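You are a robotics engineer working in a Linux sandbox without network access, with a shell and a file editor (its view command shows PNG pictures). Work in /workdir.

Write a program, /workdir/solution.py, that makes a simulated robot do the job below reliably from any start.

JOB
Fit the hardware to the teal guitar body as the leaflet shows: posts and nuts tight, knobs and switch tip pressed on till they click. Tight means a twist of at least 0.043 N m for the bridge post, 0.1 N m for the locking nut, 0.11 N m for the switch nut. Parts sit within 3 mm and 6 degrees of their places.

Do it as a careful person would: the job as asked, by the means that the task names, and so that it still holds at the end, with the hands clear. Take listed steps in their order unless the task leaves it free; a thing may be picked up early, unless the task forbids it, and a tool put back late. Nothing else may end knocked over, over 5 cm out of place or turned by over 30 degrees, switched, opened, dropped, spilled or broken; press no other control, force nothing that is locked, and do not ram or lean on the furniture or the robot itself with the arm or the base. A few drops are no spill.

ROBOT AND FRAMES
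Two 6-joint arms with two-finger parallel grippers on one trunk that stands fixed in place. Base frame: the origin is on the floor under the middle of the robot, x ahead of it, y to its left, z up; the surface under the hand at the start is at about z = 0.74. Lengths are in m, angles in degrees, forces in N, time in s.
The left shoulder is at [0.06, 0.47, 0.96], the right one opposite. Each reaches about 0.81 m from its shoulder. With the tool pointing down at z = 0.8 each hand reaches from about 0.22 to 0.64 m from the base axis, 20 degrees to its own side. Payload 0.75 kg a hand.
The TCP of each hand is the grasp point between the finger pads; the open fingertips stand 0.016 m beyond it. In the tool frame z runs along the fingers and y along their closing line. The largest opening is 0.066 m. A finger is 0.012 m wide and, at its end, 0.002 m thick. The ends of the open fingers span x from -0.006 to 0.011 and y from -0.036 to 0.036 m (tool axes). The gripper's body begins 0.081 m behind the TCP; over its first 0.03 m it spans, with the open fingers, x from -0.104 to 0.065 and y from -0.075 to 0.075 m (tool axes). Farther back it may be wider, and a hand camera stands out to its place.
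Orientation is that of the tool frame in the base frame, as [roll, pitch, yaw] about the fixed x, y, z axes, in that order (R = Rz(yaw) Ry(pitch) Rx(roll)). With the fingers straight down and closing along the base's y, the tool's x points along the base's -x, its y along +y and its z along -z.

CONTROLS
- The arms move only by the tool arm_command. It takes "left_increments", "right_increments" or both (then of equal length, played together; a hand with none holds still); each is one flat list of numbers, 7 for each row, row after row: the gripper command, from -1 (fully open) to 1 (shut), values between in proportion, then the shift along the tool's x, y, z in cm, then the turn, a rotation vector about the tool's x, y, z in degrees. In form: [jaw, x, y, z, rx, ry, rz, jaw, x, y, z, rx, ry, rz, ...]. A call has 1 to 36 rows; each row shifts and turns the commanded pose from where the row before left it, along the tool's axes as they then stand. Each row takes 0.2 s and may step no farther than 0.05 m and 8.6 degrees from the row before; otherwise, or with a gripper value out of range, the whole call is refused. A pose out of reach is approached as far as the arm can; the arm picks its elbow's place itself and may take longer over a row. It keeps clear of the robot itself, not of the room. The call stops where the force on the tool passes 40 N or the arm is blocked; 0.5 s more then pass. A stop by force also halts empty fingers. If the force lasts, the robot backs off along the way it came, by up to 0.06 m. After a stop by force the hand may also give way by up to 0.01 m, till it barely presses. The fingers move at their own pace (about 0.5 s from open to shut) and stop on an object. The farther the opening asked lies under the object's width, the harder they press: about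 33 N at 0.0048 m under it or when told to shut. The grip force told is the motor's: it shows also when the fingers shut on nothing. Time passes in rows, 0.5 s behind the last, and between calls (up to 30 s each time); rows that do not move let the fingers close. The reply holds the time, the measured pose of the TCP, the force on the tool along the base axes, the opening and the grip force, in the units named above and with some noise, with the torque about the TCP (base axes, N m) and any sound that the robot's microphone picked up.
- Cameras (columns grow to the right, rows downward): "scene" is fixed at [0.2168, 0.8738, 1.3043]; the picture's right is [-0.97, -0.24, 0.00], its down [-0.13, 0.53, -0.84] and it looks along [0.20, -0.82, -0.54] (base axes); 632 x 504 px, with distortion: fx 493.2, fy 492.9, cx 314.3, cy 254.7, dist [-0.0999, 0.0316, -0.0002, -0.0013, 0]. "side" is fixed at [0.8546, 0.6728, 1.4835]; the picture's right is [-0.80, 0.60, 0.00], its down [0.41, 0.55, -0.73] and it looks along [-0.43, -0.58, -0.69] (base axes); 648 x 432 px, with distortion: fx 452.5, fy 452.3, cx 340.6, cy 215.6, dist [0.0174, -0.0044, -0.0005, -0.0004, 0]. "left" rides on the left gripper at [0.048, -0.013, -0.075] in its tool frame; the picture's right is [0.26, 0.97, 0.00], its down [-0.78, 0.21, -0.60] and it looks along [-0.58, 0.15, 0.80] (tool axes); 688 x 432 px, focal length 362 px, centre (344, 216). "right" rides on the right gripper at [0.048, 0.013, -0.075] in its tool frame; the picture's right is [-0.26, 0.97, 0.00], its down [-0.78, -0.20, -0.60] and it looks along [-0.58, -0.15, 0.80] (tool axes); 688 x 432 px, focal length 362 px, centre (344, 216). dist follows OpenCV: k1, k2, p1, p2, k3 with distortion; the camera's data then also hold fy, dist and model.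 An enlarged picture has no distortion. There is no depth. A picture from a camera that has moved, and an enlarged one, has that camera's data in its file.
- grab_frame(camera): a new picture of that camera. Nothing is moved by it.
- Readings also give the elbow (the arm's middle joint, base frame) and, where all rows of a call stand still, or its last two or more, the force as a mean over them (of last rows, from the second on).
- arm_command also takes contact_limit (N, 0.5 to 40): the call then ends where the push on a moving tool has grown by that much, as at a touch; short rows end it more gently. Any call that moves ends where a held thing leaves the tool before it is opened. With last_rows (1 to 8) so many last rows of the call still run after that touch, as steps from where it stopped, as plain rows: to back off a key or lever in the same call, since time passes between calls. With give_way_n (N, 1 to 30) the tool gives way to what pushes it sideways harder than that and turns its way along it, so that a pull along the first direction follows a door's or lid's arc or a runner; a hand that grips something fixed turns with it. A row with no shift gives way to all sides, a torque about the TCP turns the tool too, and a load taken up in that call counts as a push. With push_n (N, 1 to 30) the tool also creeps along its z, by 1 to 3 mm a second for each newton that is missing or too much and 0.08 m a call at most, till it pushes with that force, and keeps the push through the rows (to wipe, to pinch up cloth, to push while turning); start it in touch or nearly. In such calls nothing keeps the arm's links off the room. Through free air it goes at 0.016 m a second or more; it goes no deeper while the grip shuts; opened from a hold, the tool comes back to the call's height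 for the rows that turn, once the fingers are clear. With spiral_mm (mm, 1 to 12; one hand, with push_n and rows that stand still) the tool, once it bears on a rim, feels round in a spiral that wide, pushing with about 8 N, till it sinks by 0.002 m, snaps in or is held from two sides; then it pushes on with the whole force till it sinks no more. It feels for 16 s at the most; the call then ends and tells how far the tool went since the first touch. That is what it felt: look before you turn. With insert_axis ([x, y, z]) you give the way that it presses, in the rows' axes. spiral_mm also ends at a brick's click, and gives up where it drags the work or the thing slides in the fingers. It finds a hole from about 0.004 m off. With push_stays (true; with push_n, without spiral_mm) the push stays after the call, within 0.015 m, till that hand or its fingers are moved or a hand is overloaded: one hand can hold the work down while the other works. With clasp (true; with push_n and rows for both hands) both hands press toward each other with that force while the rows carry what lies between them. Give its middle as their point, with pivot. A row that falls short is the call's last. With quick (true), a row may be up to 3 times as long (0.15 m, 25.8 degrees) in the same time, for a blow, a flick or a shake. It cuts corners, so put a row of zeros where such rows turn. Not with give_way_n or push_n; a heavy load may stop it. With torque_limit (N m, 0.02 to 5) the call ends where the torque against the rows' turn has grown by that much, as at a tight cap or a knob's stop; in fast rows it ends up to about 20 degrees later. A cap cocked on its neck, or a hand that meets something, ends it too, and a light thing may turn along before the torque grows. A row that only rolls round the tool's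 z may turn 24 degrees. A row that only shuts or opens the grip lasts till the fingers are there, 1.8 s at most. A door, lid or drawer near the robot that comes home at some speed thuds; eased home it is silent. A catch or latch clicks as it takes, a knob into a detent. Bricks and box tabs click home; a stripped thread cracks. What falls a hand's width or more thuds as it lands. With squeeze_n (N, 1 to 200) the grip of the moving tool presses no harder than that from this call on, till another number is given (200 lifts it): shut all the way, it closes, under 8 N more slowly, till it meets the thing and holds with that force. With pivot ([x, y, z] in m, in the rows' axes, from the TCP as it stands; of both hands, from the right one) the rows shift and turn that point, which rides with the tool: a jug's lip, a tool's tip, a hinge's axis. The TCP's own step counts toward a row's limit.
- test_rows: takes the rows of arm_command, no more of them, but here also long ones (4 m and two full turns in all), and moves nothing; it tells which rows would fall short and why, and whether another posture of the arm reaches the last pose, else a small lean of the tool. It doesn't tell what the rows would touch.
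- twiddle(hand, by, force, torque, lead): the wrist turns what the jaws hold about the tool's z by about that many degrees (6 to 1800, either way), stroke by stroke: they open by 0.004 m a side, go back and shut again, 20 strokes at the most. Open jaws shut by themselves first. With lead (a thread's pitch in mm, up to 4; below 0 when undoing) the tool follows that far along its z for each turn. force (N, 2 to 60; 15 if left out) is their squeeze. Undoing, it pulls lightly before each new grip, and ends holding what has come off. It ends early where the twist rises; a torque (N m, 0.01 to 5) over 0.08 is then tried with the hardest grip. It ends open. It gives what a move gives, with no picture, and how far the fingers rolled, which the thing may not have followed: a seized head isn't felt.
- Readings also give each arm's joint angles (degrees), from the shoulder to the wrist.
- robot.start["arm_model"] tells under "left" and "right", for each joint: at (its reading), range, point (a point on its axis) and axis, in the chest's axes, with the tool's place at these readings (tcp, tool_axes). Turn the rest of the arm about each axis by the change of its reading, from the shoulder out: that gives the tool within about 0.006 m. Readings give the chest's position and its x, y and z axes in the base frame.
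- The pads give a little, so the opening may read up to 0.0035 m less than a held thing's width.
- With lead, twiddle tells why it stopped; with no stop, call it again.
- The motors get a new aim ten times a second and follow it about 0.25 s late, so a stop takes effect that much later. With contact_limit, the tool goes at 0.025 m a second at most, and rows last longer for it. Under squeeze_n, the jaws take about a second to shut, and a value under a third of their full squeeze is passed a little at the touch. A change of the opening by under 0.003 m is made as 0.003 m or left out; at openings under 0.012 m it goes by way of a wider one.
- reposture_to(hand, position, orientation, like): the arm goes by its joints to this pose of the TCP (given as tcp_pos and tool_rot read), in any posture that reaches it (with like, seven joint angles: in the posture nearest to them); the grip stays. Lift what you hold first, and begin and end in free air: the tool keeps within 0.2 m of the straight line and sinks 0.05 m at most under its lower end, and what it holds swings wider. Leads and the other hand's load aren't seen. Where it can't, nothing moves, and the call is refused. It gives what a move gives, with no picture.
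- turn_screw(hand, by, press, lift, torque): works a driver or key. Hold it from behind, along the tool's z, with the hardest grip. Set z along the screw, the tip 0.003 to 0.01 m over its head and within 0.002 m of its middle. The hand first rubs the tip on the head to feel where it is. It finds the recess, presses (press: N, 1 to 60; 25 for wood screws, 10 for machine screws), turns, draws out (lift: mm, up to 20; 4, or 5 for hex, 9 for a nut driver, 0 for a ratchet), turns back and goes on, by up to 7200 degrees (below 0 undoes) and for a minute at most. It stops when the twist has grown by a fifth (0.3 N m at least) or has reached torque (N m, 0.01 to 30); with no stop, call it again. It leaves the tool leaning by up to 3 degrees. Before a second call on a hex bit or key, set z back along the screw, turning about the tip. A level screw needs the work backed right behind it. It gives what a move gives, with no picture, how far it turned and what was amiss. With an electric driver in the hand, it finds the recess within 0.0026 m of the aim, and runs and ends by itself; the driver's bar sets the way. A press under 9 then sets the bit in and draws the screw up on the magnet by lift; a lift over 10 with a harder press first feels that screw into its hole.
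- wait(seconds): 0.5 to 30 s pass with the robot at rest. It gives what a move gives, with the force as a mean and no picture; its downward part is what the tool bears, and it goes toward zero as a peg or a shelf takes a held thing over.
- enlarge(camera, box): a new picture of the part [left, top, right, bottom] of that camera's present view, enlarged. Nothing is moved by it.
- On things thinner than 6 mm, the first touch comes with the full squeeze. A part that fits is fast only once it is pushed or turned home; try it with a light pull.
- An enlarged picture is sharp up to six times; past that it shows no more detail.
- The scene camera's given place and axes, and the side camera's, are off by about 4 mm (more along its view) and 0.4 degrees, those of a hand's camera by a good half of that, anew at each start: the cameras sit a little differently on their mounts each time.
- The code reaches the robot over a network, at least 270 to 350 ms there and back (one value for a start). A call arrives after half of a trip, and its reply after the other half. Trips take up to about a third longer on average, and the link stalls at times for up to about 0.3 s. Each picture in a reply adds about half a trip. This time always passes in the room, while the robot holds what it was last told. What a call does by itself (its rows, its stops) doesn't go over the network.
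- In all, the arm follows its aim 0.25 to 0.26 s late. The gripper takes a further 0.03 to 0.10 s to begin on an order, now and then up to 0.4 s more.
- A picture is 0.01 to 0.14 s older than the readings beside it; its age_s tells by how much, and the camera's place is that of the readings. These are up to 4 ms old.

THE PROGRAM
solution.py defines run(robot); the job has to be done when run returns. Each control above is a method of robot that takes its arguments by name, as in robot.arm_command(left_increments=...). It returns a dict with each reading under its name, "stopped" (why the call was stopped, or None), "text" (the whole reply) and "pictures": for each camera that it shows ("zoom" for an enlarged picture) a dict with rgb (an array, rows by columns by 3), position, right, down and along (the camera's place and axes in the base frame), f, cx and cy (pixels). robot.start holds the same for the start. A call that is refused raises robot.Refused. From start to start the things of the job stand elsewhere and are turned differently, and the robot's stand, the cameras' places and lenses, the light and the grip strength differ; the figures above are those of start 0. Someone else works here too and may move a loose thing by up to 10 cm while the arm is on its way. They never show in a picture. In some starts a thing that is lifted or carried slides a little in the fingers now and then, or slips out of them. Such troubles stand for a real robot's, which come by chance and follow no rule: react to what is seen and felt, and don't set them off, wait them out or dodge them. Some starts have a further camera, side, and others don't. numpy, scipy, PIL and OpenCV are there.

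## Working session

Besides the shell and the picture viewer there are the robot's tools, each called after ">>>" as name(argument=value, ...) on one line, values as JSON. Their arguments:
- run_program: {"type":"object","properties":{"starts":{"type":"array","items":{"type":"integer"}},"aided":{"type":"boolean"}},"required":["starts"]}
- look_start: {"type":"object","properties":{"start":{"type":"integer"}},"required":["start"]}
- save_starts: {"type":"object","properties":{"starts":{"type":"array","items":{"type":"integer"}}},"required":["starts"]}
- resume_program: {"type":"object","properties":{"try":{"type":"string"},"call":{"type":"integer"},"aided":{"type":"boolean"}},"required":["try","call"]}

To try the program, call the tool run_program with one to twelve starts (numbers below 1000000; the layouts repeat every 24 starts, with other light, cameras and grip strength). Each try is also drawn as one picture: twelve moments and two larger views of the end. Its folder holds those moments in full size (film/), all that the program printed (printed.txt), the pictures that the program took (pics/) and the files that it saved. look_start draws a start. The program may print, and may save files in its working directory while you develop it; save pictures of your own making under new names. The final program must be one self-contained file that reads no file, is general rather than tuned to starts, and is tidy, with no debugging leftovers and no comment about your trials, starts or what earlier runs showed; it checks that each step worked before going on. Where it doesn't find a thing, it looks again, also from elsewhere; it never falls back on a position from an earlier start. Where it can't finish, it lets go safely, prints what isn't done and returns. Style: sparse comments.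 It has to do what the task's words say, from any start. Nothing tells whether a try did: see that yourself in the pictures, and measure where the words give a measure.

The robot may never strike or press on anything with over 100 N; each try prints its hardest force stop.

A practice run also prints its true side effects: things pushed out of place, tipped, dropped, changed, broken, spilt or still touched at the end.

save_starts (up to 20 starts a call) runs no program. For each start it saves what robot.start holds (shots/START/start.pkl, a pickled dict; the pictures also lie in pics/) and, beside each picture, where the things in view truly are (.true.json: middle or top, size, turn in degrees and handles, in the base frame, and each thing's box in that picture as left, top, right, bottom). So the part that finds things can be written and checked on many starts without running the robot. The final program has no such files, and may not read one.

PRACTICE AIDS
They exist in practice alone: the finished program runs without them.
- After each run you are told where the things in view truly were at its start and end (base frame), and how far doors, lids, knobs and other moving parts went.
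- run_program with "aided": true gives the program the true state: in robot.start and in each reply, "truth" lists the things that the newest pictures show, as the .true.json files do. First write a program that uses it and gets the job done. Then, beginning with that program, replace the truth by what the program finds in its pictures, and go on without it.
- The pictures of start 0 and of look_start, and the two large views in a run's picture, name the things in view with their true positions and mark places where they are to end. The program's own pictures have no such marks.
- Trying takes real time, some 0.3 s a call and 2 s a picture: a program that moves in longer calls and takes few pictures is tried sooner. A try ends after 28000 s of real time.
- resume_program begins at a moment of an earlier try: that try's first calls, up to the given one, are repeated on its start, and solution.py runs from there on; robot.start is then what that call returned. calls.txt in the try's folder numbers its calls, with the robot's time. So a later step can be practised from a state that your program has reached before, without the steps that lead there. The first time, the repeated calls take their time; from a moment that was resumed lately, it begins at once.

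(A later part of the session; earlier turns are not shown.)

View /workdir/pics/t.png

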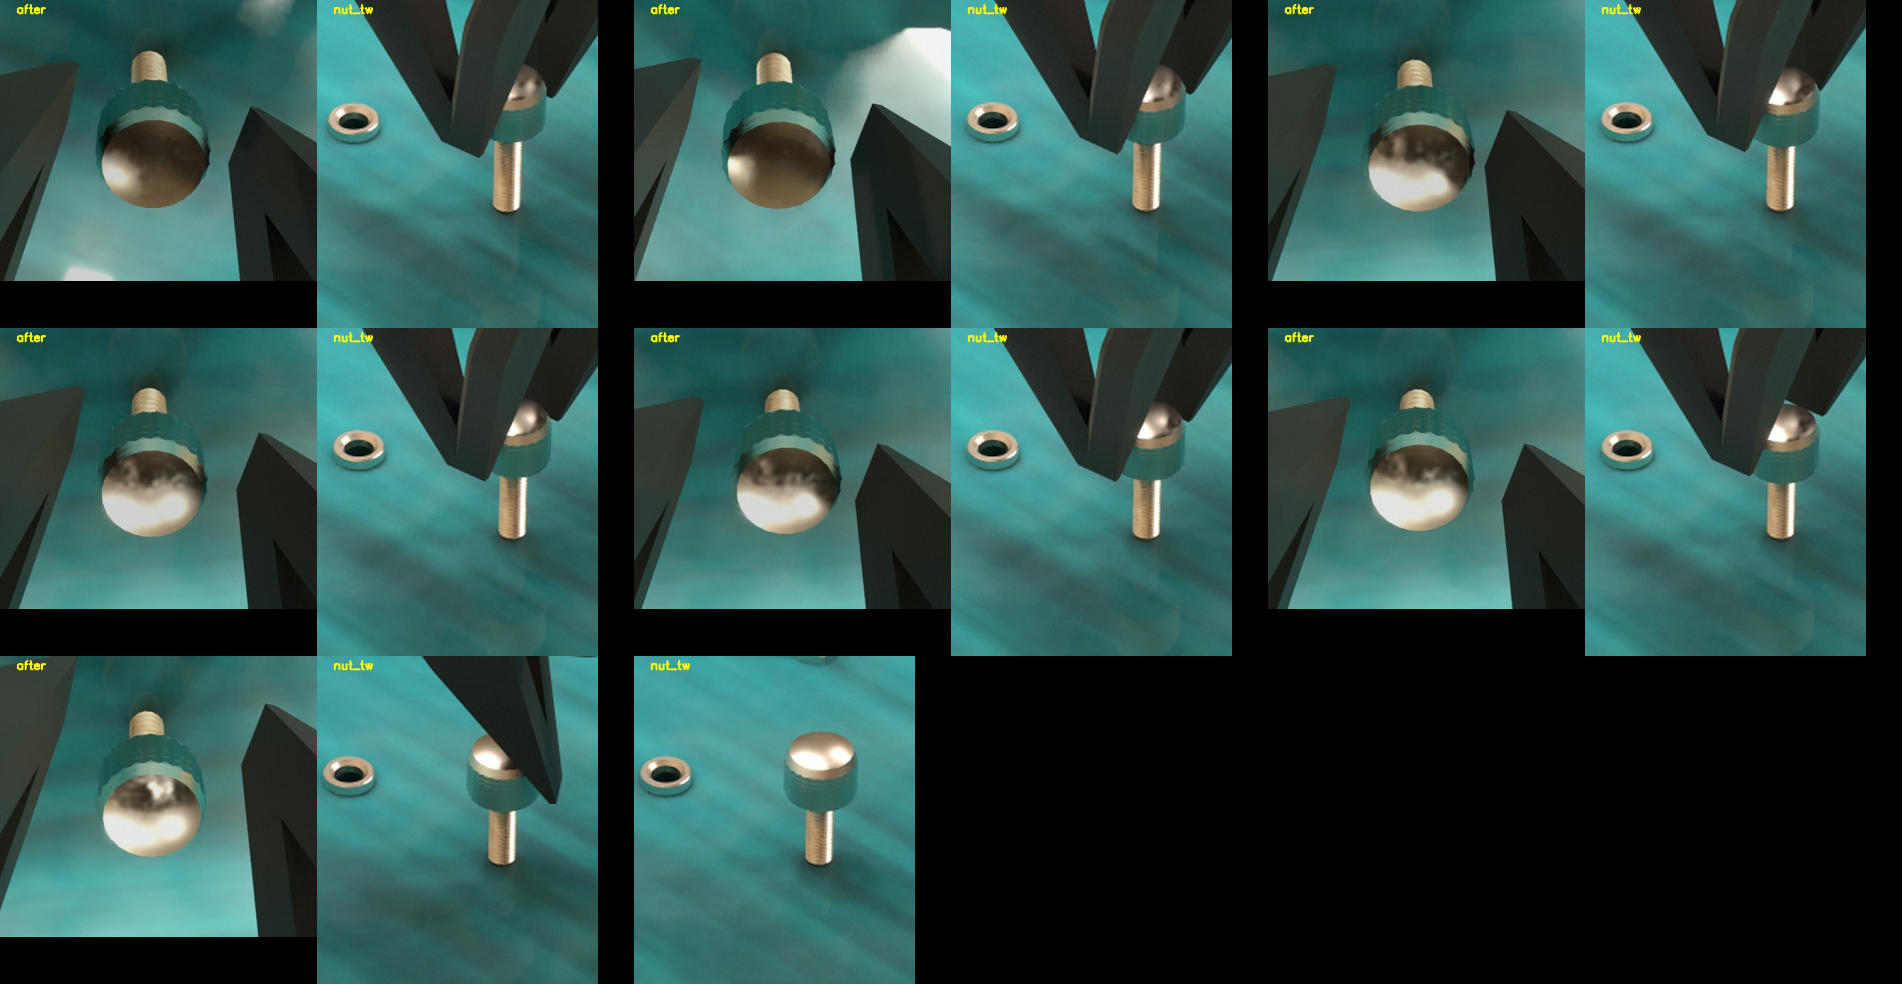

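```bash
cd /workdir; ls; wc -l src/* dev/*
```

```text
__pycache__
a.txt
dev
pics
runs
shots
solution.py
src
start0
  364 src/p1_core.py
  184 src/p2_vision.py
   31 src/p3_models.py
  158 src/p4_calibrate.py
   87 dev/ba.py
   47 dev/base0.py
    2 dev/build.sh
  209 dev/core.py
   72 dev/crude.py
   37 dev/devrun.py
   18 dev/e1.py
   43 dev/e2.py
   32 dev/e3.py
   20 dev/e4.py
   46 dev/fiterr.py
   56 dev/kin.py
   13 dev/mont.py
   70 dev/off.py
   27 dev/ortho.py
   42 dev/x1.py
    8 dev/x2.py
 1566 total
```

```bash
cd /workdir; cat src/p1_core.py
```

```text
"""Fits the hardware to the teal guitar body in the order of the leaflet."""
import itertools

import cv2
import numpy as np
from scipy.sparse import coo_matrix
from scipy.sparse.csgraph import connected_components
from scipy.spatial.distance import cdist
from scipy.spatial.transform import Rotation

MM = 0.001
UP = np.array([0., 0., 1.])
JOINTS = [0, 1, 3, 4, 5, 6]
WIDE = 0.066
rad, deg, norm = np.radians, np.degrees, np.linalg.norm


class Trouble(Exception):
    """A step did not work and may be tried again."""


# ---------------------------------------------------------------- geometry

def unit(v):
    v = np.asarray(v, float)
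    return v / np.maximum(norm(v, axis=-1, keepdims=True), 1e-12)


def turn(v):
    return Rotation.from_rotvec(v).as_matrix()


def rotvec(R):
    return Rotation.from_matrix(R).as_rotvec()


def about(k, angle):
    c, s = np.cos(angle), np.sin(angle)
    i, j = (k + 1) % 3, (k + 2) % 3
    R = np.zeros(np.shape(angle) + (3, 3))
    R[..., k, k], R[..., i, i], R[..., j, j], R[..., j, i], R[..., i, j] = 1, c, c, s, -s
    return R


def flip(R):
    return np.swapaxes(R, -1, -2)


def apply(R, v):
    return (R @ np.asarray(v, float)[..., None])[..., 0]


def square(M):
    U, _, V = np.linalg.svd(M)
    return U @ V


def heading(a):
    return np.array([np.cos(rad(a)), np.sin(rad(a)), 0.])


def bearing(v):
    return deg(np.arctan2(v[..., 1], v[..., 0]))


def wrap(a):
    return (a + 180) % 360 - 180


def angle_between(a, b):
    return deg(np.arccos(np.clip(np.sum(unit(a) * unit(b), -1), -1, 1)))


def hand_axes(yaw=0., lean=0., roll=0.):
    """Fingers down and swung forward by lean, the camera looking toward the bearing yaw."""
    return about(2, rad(yaw)) @ about(0, rad(roll)) @ about(1, rad(180 - np.asarray(lean, float)))


class Pose:
    def __init__(self, p=(0, 0, 0), R=np.eye(3)):
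        self.p, self.R = np.array(p, float), np.array(R, float)

    def __matmul__(self, other):
        if isinstance(other, Pose):
            return Pose(self.p + apply(self.R, other.p), self.R @ other.R)
        return self.p + apply(self.R, other)

    def __add__(self, shift):
        return Pose(self.p + shift, self.R)

    def __getitem__(self, i):
        shape = np.broadcast_shapes(self.p.shape[:-1], self.R.shape[:-2])
        return Pose(np.broadcast_to(self.p, shape + (3,))[i], np.broadcast_to(self.R, shape + (3, 3))[i])

    @property
    def inv(self):
        return Pose(-apply(flip(self.R), self.p), flip(self.R))

    @property
    def axis(self):
        return self.R[..., 2]

    def turned(self, R, point):
        return Pose(point + apply(R, self.p - point), R @ self.R)


# ---------------------------------------------------------------- pictures

class Picture:
    def __init__(self, rgb, f, centre, pose):
        self.rgb, self.f, self.c, self.pose = rgb, f, np.array(centre, float), pose
        self.fingers, self.levels = [], {}

    def project(self, X):
        c = (np.asarray(X) - self.pose.p) @ self.pose.R
        return c[..., :2] / np.maximum(c[..., 2:], 1e-4) * self.f + self.c

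    def ray(self, uv):
        uv = (np.asarray(uv, float) - self.c) / self.f
        return np.concatenate([uv, np.ones_like(uv[..., :1])], -1) @ self.pose.R.T

    def on_level(self, uv, z):
        d = self.ray(uv)
        return self.pose.p + d * (z - self.pose.p[2]) / np.minimum(d[..., 2:], -1e-3)

    def grain(self, X):
        """Size of a pixel at X."""
        return max((X - self.pose.p) @ self.pose.axis, 0.02) / self.f

    def free(self):
        """Mask of what the fingers leave in view."""
        if 'free' not in self.levels:
            mask = np.zeros(self.rgb.shape[:2], np.uint8)
            mask[2:-2, 2:-2] = 1
            for corners in self.fingers:
                uv = np.clip(corners[:, :2] / np.maximum(corners[:, 2:], 5 * MM) * self.f + self.c, -3e4, 3e4)
                cv2.fillConvexPoly(mask, cv2.convexHull(uv.astype(np.int32)), 0)
            self.levels['free'] = mask
        return self.levels['free']

    def sees(self, X):
        uv = np.round(self.project(X)).astype(int)
        h, w = self.rgb.shape[:2]
        return self.free()[np.clip(uv[..., 1], 0, h - 1), np.clip(uv[..., 0], 0, w - 1)] > 0

    def shrunk(self, factor):
        """A smaller copy that carries its colour gradients."""
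        key = max(0, int(round(2 * np.log2(factor))))
        if key not in self.levels:
            s = 2 ** (-key / 2)
            blurred = cv2.GaussianBlur(self.rgb.astype(np.float32), (0, 0), 0.8 / s)
            size = (int(self.rgb.shape[1] * s), int(self.rgb.shape[0] * s))
            small = Picture(cv2.warpAffine(blurred, np.array([[s, 0, 0], [0, s, 0]]), size), self.f * s, self.c * s, self.pose)
            small.fingers = self.fingers
            gx, gy = (cv2.Sobel(small.rgb, cv2.CV_32F, *d, scale=1 / 8) for d in ((1, 0), (0, 1)))
            small.tensor = np.dstack([(gx * gx).mean(2), (gx * gy).mean(2), (gy * gy).mean(2)])
            self.levels[key] = small
        return self.levels[key]


# ---------------------------------------------------------------- arms

class Arm:
    LOW = rad([-120, -60, 22, -140, 14, -167])
    HIGH = rad([120, 66, 150, 140, 122, 167])

    def __init__(self, bot, side):
        self.bot, self.side, self.sign = bot, side, 1 if side == 'right' else -1
        start = bot.robot.start
        model = start['arm_model'][side]
        points, q = np.array(model['point']), rad(model['at'])[JOINTS]
        self.shoulder = points[1] + start['chest position']
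        upper = points[3] - points[1]
        self.links = norm(upper), norm(points[5] - points[3]), norm(model['tcp'] - points[5])
        self.crank = np.arctan2(upper @ heading(deg(self.sign * q[0])), upper[2]) - q[1]
        tool = Pose(np.add(model['tcp'], start['chest position']), square(np.array(model['tool_axes']).T))
        self.lens = tool.inv @ camera_pose(start['pictures'][side])
        self.offset, self.mount = np.zeros(6), np.zeros(6)
        self.jaw, self.held = -1., None
        self.read(start)
        self.aim, self.bias = self.q.copy(), np.zeros((2, 6))

    def skeleton(self, q):
        swing = about(2, self.sign * q[..., 0])
        elbow = self.shoulder + self.links[0] * (swing @ about(1, q[..., 1] + self.crank))[..., 2]
        R = swing @ about(1, q[..., 1] + q[..., 2])
        wrist = elbow + self.links[1] * R[..., 2]
        R = R @ about(2, self.sign * q[..., 3]) @ about(1, q[..., 4]) @ about(2, self.sign * q[..., 5])
        return elbow, wrist, Pose(wrist + self.links[2] * R[..., 2], R)

    def forward(self, q):
        return self.skeleton(np.asarray(q))[2]

    def inverse(self, pose):
        a, b, c = self.links
        w = pose.p - c * pose.axis - self.shoulder
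        swing, d = np.arctan2(w[..., 1], w[..., 0]), norm(w, axis=-1)
        bend = np.arccos(np.clip((d * d - a * a - b * b) / (2 * a * b), -1, 1))
        lift = np.arccos(w[..., 2] / d) - np.arctan2(b * np.sin(bend), a + b * np.cos(bend))
        M = flip(about(2, swing) @ about(1, lift + bend)) @ pose.R
        return np.stack([self.sign * swing, lift - self.crank, bend + self.crank,
                         self.sign * np.arctan2(M[..., 1, 2], M[..., 0, 2]), np.arccos(np.clip(M[..., 2, 2], -1, 1)),
                         self.sign * np.arctan2(M[..., 2, 1], -M[..., 2, 0])], -1)

    def tool(self, q=None):
        """Where the tool truly is at these readings."""
        return self.forward((self.q if q is None else q) + self.offset)

    def solve(self, pose):
        return self.inverse(pose) - self.offset

    def room(self, q):
        """Degrees to the nearest joint limit."""
        return deg(np.minimum(q - self.LOW, self.HIGH - q).min(-1))

    def eye(self):
        return Pose(self.lens.p + self.mount[:3], turn(self.mount[3:]) @ self.lens.R)

    def jacobian(self, q):
        here, there = self.forward(q), self.forward(q + 1e-5 * np.eye(6))
        return np.c_[there.p - here.p, rotvec(there.R @ here.R.T)].T / 1e-5

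    def read(self, reply):
        s = self.side
        q = rad(reply[s + '_joint angles'])[JOINTS]
        pose = self.forward(q)
        seen = Rotation.from_euler('xyz', reply[s + '_tool_rot'], degrees=True).as_matrix()
        weight = np.array([8, 8, 8, 1, 1, 1.])
        miss = np.r_[reply[s + '_tcp_pos'] - pose.p, rotvec(seen @ pose.R.T)]
        A = np.vstack([self.jacobian(q) * weight[:, None], np.eye(6)])
        self.q = q + np.linalg.lstsq(A, np.r_[miss * weight, np.zeros(6)], rcond=None)[0]
        self.opening, self.squeeze = reply[s + '_opening'], reply[s + '_grip_force']
        self.force = np.array(reply.get(s + '_mean force', reply[s + '_contact_force']))
        self.torque = np.array(reply[s + '_torque'])

    def rows(self, path):
        """Tool increments along a list of joint aims; a number in the list sets the jaw's opening."""
        rows = []
        for q in path:
            if np.ndim(q) == 0:
                self.jaw = float(np.clip(1 - 2 * q / WIDE, -1, 1))
                continue
            n = 1
            while True:
                poses = self.forward(np.linspace(self.aim, q, n + 1))
                steps = poses[:-1].inv @ poses[1:]
                if norm(steps.p, axis=1).max() < 0.049 and deg(norm(rotvec(steps.R), axis=1)).max() < 8.5:
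                    break
                n += 1
            rows += np.c_[np.full(n, self.jaw), steps.p * 100, deg(rotvec(steps.R))].tolist()
            self.aim = np.array(q)
        return rows

    def play(self, path, **options):
        rows = self.rows(path)
        for i in range(0, len(rows), 36):
            reply = self.bot.call('arm_command', **{self.side + '_increments': np.ravel(rows[i:i + 36]).tolist()}, **options)
            if reply['stopped'] or self.side + ' hand out of reach' in reply['text']:
                self.jaw = rows[i:i + 36][-1][0]
                self.relax()
                break
        return reply

    def relax(self):
        """Sets the aim anew, so that it just holds the arm where it is."""
        self.aim = self.q + self.lags(self.q).mean(0)
        pose = self.forward(self.aim)
        self.bot.call('reposture_to', hand=self.side, position=pose.p.tolist(), like=np.insert(deg(self.aim), 2, 0).tolist(),
                      orientation=Rotation.from_matrix(pose.R).as_euler('xyz', degrees=True).tolist())

    def lags(self, q):
        """How far each joint's aim must lead to turn it down and to turn it up, for sag and friction."""
        reach = norm((self.skeleton(q)[1] - self.shoulder)[:2])
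        sag = rad([0, -0.32 - 1.9 * reach, -0.55, 0, -0.12, 0])
        friction = rad([0.31, 0.42 + 0.85 * reach, 0.38, 0.1, 0.1, 0.3])
        return np.array([sag - friction, sag + friction]) + self.bias

    def learn(self, before, gain):
        moved = np.array([self.q - before < -rad(0.08), self.q - before > rad(0.08)])
        miss = np.clip(self.aim - self.q - self.lags(self.q), -rad(0.5), rad(0.5)) * moved
        self.bias = self.bias + gain * (0.6 * miss + 0.4 * miss.sum(0))

    def move(self, goals, gain=0., rest=1, **options):
        """Goes through joint goals, aiming ahead of each; a number among them sets the jaw's opening."""
        path, before, last, lead = [], self.q, self.q, self.aim - self.q
        for goal in goals:
            if np.ndim(goal):
                down, up = self.lags(goal)
                lead = np.where(abs(goal - last) < rad(0.03), np.clip(lead, down, up), np.where(goal > last, up, down))
                before, last, goal = last, goal, goal + lead
            path.append(goal)
        reply = self.play(path + [last + lead] * rest, **options)
        if not reply['stopped']:
            self.learn(self.q - (last - before) * 3, gain)
        return reply

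    def nudge(self, point, shift, way, gain=0.6, give=1.5 * MM):
        """Shifts a point of the tool without turning the aim, which keeps the robot's own solver steady.

        The three big joints are aimed through their dead bands; along way the point may miss by about give."""
        J = self.jacobian(self.aim)
        follow = np.vstack([np.eye(3), -np.linalg.solve(J[3:, 3:], J[3:, :3])])
        J = self.jacobian(self.q + self.offset)
        J = J[:3] + np.cross(J[3:].T, self.tool().R @ point).T
        weight = (np.eye(3) - np.outer(way, way)) / (0.3 * MM) + np.outer(way, way) / give
        down, up = self.lags(self.q)[:, :3]
        lead = np.clip((self.aim - self.q)[:3], down, up)
        steps, best = np.linspace(-1, 1, 121) * (rad(2.2) + 4 * norm(shift)), np.zeros(3)
        for joints in ([0], [1, 2], [0], [1, 2]):
            aims = np.tile(best, (len(steps) ** len(joints), 1))
            aims[:, joints] = np.stack(np.meshgrid(*[steps] * len(joints)), -1).reshape(-1, len(joints))
            dq = aims @ follow.T
            dq[:, :3] = lead + aims - np.clip(lead + aims, down, up)
            doubt = (aims - dq[:, :3]) / (up - down) * (0.3 + 1.2 * (dq[:, :3] != 0))
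            best = aims[(np.sum(((dq @ J.T - shift) @ weight) ** 2, 1) + np.sum(doubt ** 2 * (0.5, 4, 1.5), 1)).argmin()]
        here, before = self.forward(self.aim), self.q
        aim = self.inverse(Pose(self.forward(self.aim + follow @ best).p, here.R))
        reply = self.play(np.linspace(self.aim, aim, 3 + int(norm(shift) / (3 * MM)))[1:])
        if not reply['stopped']:
            self.learn(before, gain)
        return reply

    def grip(self, opening, **options):
        return self.play([opening, self.aim], **options)

    def look(self, at=None, half=0.):
        """A picture from the hand camera, enlarged to half a height of half round the point at."""
        if at is None:
            data = self.bot.call('grab_frame', camera=self.side)['pictures'][self.side]
        else:
            c = (self.tool() @ self.eye()).inv @ at
            c[2] = max(c[2], 0.03)
            h = np.clip(half * 362 / c[2], 36, 215)
            w = h * 688 / 432
            u, v = np.clip(344 + 362 * c[0] / c[2], w, 688 - w), np.clip(216 + 362 * c[1] / c[2], h, 432 - h)
            box = [float(x) for x in (u - w, v - h, u + w, v + h)]
            data = self.bot.call('enlarge', camera=self.side, box=box)['pictures']['zoom']
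        self.q = self.inverse(camera_pose(data) @ self.lens.inv)
        picture = Picture(data['rgb'], data['f'], (data['cx'] - 0.5, data['cy'] - 0.5), None)
        picture.arm, picture.q, picture.opening = self, self.q.copy(), self.opening
        return self.place_picture(picture)

    def place_picture(self, picture):
        picture.tool = self.tool(picture.q)
        picture.pose, picture.levels = picture.tool @ self.eye(), {}
        picture.fingers = [self.eye().inv @ corners for corners in finger_hulls(picture.opening)]
        return picture


def camera_pose(data):
    return Pose(data['position'], square(np.array([data['right'], data['down'], data['along']]).T))


class Bot:
    def __init__(self, robot):
        self.robot = robot
        self.left, self.right = self.arms = Arm(self, 'left'), Arm(self, 'right')

    def call(self, name, **arguments):
        reply = getattr(self.robot, name)(**arguments)
        if 'clock' in reply:
            for arm in self.arms:
                arm.read(reply)
        return reply
```

```bash
cd /workdir; cat src/p2_vision.py src/p3_models.py
```

```text
# ---------------------------------------------------------------- edge models

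class Turned:
    """A solid of revolution, from its outline of (radius, height) in mm, walked with the inside on the left."""

    def __init__(self, outline, faint=()):
        self.outline = np.array(outline, float) * MM
        self.faint = faint
        self.radius, self.height = self.outline.max(0)
        self.solid = np.zeros((600, 250), np.uint8)
        cv2.fillPoly(self.solid, [np.round(self.outline * 1e4 + [10, 100]).astype(np.int32)], 1)
        self.solid[:, :11] = self.solid[:, 11:12]
        self.solid = cv2.erode(self.solid, np.ones((3, 3), np.uint8))

    def edges(self, eye, step):
        """Points and tangents of the creases and silhouettes that show from eye."""
        points, tangents = [], []
        for i, ((r, z), (r1, z1)) in enumerate(zip(self.outline, np.roll(self.outline, -1, 0))):
            if r > 0 and i not in self.faint:
                a = np.linspace(0, 2 * np.pi, max(8, int(2 * np.pi * r / step)), endpoint=False)
                points.append(np.c_[r * np.cos(a), r * np.sin(a), np.full(len(a), z)])
                tangents.append(np.c_[-np.sin(a), np.cos(a), 0 * a])
            if z1 - z > 0.9 * MM and r > 0:
                c = (r + (r1 - r) / (z1 - z) * (eye[2] - z)) / max(norm(eye[:2]), 1e-6)
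                n = max(1, int(np.hypot(r1 - r, z1 - z) / step))
                for side in (-1, 1) if abs(c) < 1 else ():
                    out = heading(bearing(eye) + side * deg(np.arccos(c)))
                    foot, along = out * r + UP * z, out * (r1 - r) + UP * (z1 - z)
                    points.append(foot + along * (np.arange(n)[:, None] + 0.5) / n)
                    tangents.append(np.tile(unit(along), (n, 1)))
        points, tangents = np.vstack(points), np.vstack(tangents)
        seen = ~self.hides(points, eye)
        return points[seen], tangents[seen]

    def hides(self, points, eye):
        march = np.r_[0.2, 0.4, 0.7, np.arange(1, 36, 0.7)] * MM
        X = points[:, None] + unit(eye - points)[:, None] * march[:, None]
        r = np.clip(np.hypot(X[..., 0], X[..., 1]) * 1e4 + 10.5, 0, 249).astype(int)
        return self.solid[np.clip(X[..., 2] * 1e4 + 100.5, 0, 599).astype(int), r].any(1)


class Drawn:
    """Closed curves that show from above, each an array of points in mm."""

    def __init__(self, *curves):
        self.curves = [np.array(c, float) * MM for c in curves]
        self.cache = {}

    def edges(self, eye, step):
        if step not in self.cache:
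            points, tangents = [], []
            for curve in self.curves:
                closed = np.vstack([curve, curve[:1]])
                run = np.r_[0, np.cumsum(norm(np.diff(closed, axis=0), axis=1))]
                n = max(6, int(run[-1] / step))
                s = (np.arange(n) + 0.5) * run[-1] / n
                i = np.searchsorted(run, s) - 1
                along = unit(closed[i + 1] - closed[i])
                points.append(closed[i] + along * (s - run[i])[:, None])
                tangents.append(along)
            self.cache[step] = np.vstack(points), np.vstack(tangents)
        return self.cache[step]


class Group:
    def __init__(self, *members):
        self.members = [(shape, np.array(at, float) * MM) for shape, at in members]

    def edges(self, eye, step):
        found = [(shape.edges(eye - at, step), at) for shape, at in self.members]
        return np.vstack([e[0] + at for e, at in found]), np.vstack([e[1] for e, at in found])


def circle(x, y, z, r):
    a = np.linspace(0, 2 * np.pi, 32, endpoint=False)
    return np.c_[x + r * np.cos(a), y + r * np.sin(a), 0 * a + z]


def oblong(x, y, z, length, width, corner):
    a = rad(np.arange(4)[:, None] * 90 + np.linspace(0, 90, 9)).ravel()
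    sx, sy = np.repeat([1, -1, -1, 1], 9), np.repeat([1, 1, -1, -1], 9)
    points = np.c_[x + sx * (length / 2 - corner) + corner * np.cos(a), y + sy * (width / 2 - corner) + corner * np.sin(a), 0 * a + z]
    return points[norm(points - np.roll(points, 1, 0), axis=1) > 1e-6]


# ---------------------------------------------------------------- fitting

def edge_strength(tensor, nx, ny):
    across = tensor[..., 0] * nx * nx + 2 * tensor[..., 1] * nx * ny + tensor[..., 2] * ny * ny
    along = tensor[..., 0] + tensor[..., 2] - across
    return np.maximum(np.sqrt(np.maximum(across, 0)) - 1.5 * np.sqrt(np.maximum(along, 0)), 0)


def saturate(strength):
    return strength ** 2 / (strength ** 2 + 5.)


def outline_in(picture, shape, pose, step):
    """The model's edge points in the room and in the picture, with their normals there."""
    points, tangents = shape.edges(pose.inv @ picture.pose.p, step)
    X = pose @ points
    uv = picture.project(X)
    t = unit(picture.project(X + tangents @ pose.R.T * 1e-4) - uv)
    return X, uv, np.c_[t[:, 1], -t[:, 0]]


def probe(picture, shape, pose, slack, step):
    """Seeks the nearest picture edge across each model edge; gives its distance and how well it matches."""
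    small = picture.shrunk(slack / 1.6 / picture.grain(pose.p))
    X, uv, n = outline_in(small, shape, pose, step)
    seen = small.sees(X)
    X, uv, n = X[seen], uv[seen], n[seen]
    if len(X) < 6:
        return None
    grain = (X - small.pose.p) @ small.pose.axis / small.f
    spread = max(slack / np.median(grain), 0.7)
    offsets = np.linspace(-3, 3, 19) * spread
    taps = (uv[:, None] + n[:, None] * offsets[:, None]).astype(np.float32)
    s = edge_strength(cv2.remap(small.tensor, taps, None, cv2.INTER_LINEAR), n[:, :1], n[:, 1:])
    a, b, c = s[:, :-2], s[:, 1:-1], s[:, 2:]
    d = offsets[1:-1] + spread / 3 * np.clip(0.5 * (a - c) / np.minimum(a - 2 * b + c, -1e-6), -0.5, 0.5)
    match = saturate(b) * ((b >= a) & (b >= c)) * np.exp(-0.5 * (d / spread) ** 2)
    i = np.arange(len(X)), match.argmax(1)
    across = n @ small.pose.R[:, :2].T
    rays = X - small.pose.p
    slope = across - small.pose.axis * (np.sum(across * rays, 1) / (rays @ small.pose.axis))[:, None]
    return X, slope, d[i] * grain, match[i], seen.mean()


def freedom(*ways):
    """Rows of (shift, turn) that a fit may use, each scaled to one standard deviation."""
    return np.array([np.r_[way * size, 0, 0, 0] if kind == 'shift' else np.r_[0, 0, 0, way * rad(size)]
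                     for kind, way, size in ((k, np.array(w, float), s) for k, w, s in ways)])


def level_freedom(shift=0.01, height=0., yaw=0.):
    return freedom(('shift', (1, 0, 0), shift), ('shift', (0, 1, 0), shift), ('shift', UP, height), ('turn', UP, yaw))


def fit(pictures, shape, pose, ways, slacks=(0.8, 0.5, 0.3, 0.2, 0.15), step=0.6 * MM, pivot=None):
    """Refines a pose against the pictures; gives it with the share of its edges that match and that show."""
    start, x = pose, np.zeros(len(ways))
    pivot = start.p if pivot is None else pivot
    for slack in [*slacks, slacks[-1]]:
        found = [f for f in (probe(p, shape, pose, slack * MM, step) for p in pictures) if f]
        if not found:
            return start, 0., 0.
        X, slope, d, match = (np.concatenate([f[k] for f in found]) for k in range(4))
        A = np.c_[slope, np.cross(X - pivot - (x @ ways)[:3], slope)] @ ways.T
        dx = np.zeros(len(ways))
        for _ in range(3):
            w = match / (1 + ((d - A @ dx) / (0.6 * slack * MM)) ** 2) / (2 * slack * MM) ** 2
            dx = np.linalg.solve(A.T * w @ A + np.eye(len(ways)), A.T @ (w * d) - x)
        x += dx
        move = x @ ways
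        pose = start.turned(turn(move[3:]), pivot) + move[:3]
    return pose, float(match.mean()), float(np.mean([f[4] for f in found]))


def responses(small):
    if 'responses' not in small.levels:
        maps = [saturate(edge_strength(small.tensor, np.cos(a), np.sin(a))) for a in np.arange(12) * np.pi / 12]
        clutter = cv2.blur(np.mean(maps, 0).astype(np.float32), (7, 7))
        free = small.free() > 0
        small.levels['responses'] = [np.pad(np.where(free, m - clutter, 0.12).astype(np.float32), 400, constant_values=0.05) for m in maps]
    return small.levels['responses']


def slide(picture, shape, pose, reach, grain=0.45 * MM, step=1. * MM):
    """Slides the model's picture about by up to reach; gives the best score and the pose on the same level."""
    small = picture.shrunk(grain / picture.grain(pose.p))
    X, uv, n = outline_in(small, shape, pose, step)
    r = int(min(reach / small.grain(pose.p), 150)) + 1
    maps, total = responses(small), np.zeros((2 * r + 1, 2 * r + 1), np.float32)
    kinds = np.round(np.arctan2(n[:, 1], n[:, 0]) * 12 / np.pi).astype(int) % 12
    corners = np.clip(np.round(uv).astype(int) + 400 - r, 0, np.array(maps[0].shape[::-1]) - 2 * r - 1)
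    for k, (u, v) in zip(kinds, corners):
        total += maps[k][v:v + 2 * r + 1, u:u + 2 * r + 1]
    _, best, _, at = cv2.minMaxLoc(total)
    middle = X.mean(0)
    moved = small.on_level(small.project(middle) + at - r, middle[2])
    return best / len(X), pose + (moved - middle)


# ---------------------------------------------------------------- shapes

PAD = np.array([3.3, 0, 16.4]) * MM


def blade(depth):
    """Corners of a finger's section at a depth from its end, in mm, for the finger on the tool's +y side."""
    return [(x, y, 16.4 - depth) for x in (-1.8 - 0.355 * depth, 8.3 + 0.19 * depth) for y in (0.09 * depth, 1.5 + 0.47 * depth)]


def both_fingers(points, opening):
    return [np.array(points) * MM * (1, side, 1) + (0, side * opening / 2, 0) for side in (-1, 1)]


def finger_hulls(opening):
    knuckle = [(x, y, z) for x, z in ((16, -28), (25, -40), (29, -46), (29, -56), (-24, -50), (0, -62)) for y in (4.5, 28)]
    return both_fingers(blade(-0.4) + blade(66), opening - 0.5 * MM) + both_fingers(knuckle, opening)


POST = Turned([(0, 0), (1.6, 0), (2.5, 1.3), (2.5, 8), (8, 8), (8, 12), (2, 12), (2, 20.5), (1.1, 22), (0, 22)])
SPACER = Turned([(4.2, 0), (7, 0), (7, 7.6), (6.6, 8), (4.2, 8), (3.5, 7.3), (3.5, 0.7)])
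NUT = Turned([(4.2, 0), (7.9, 0), (7.9, 8.3), (7, 10.3), (0, 11.5), (0, 8), (3.3, 8), (3.3, 0.8)])
KNOB = Turned([(4.2, 0), (12.4, 0), (12.4, 10), (11.5, 12.7), (7.6, 13.6), (0, 13.6), (0, 9), (3.3, 9), (3.3, 0.8)])
WASHER = Turned([(6.5, 0), (17, 0), (17, 1.5), (16.7, 1.8), (6.9, 1.8), (6.5, 1.4)])
SWITCH_NUT = Turned([(7, 0), (9.4, 0), (9.4, 5.7), (9.1, 6), (7, 6), (6.3, 5.3), (6.3, 0.7)])
SOCKET = Turned([(3.5, 0), (6, 0), (6, 9.8), (5.8, 10), (4.2, 10), (3.5, 9.3)])
STUD = Turned([(0, 0), (2.9, 0), (2.9, 23.3), (2, 24.5), (0, 24.5)])
POT = Turned([(0, 2), (3, 2), (3, 12), (2, 13.5), (0, 13.5)])
TIP = Turned([(2.4, 0), (4.2, 0), (4.2, 9), (4.6, 12), (4.4, 14.5), (3, 16), (0, 16), (0, 8), (1.8, 8), (1.8, .6)])
```

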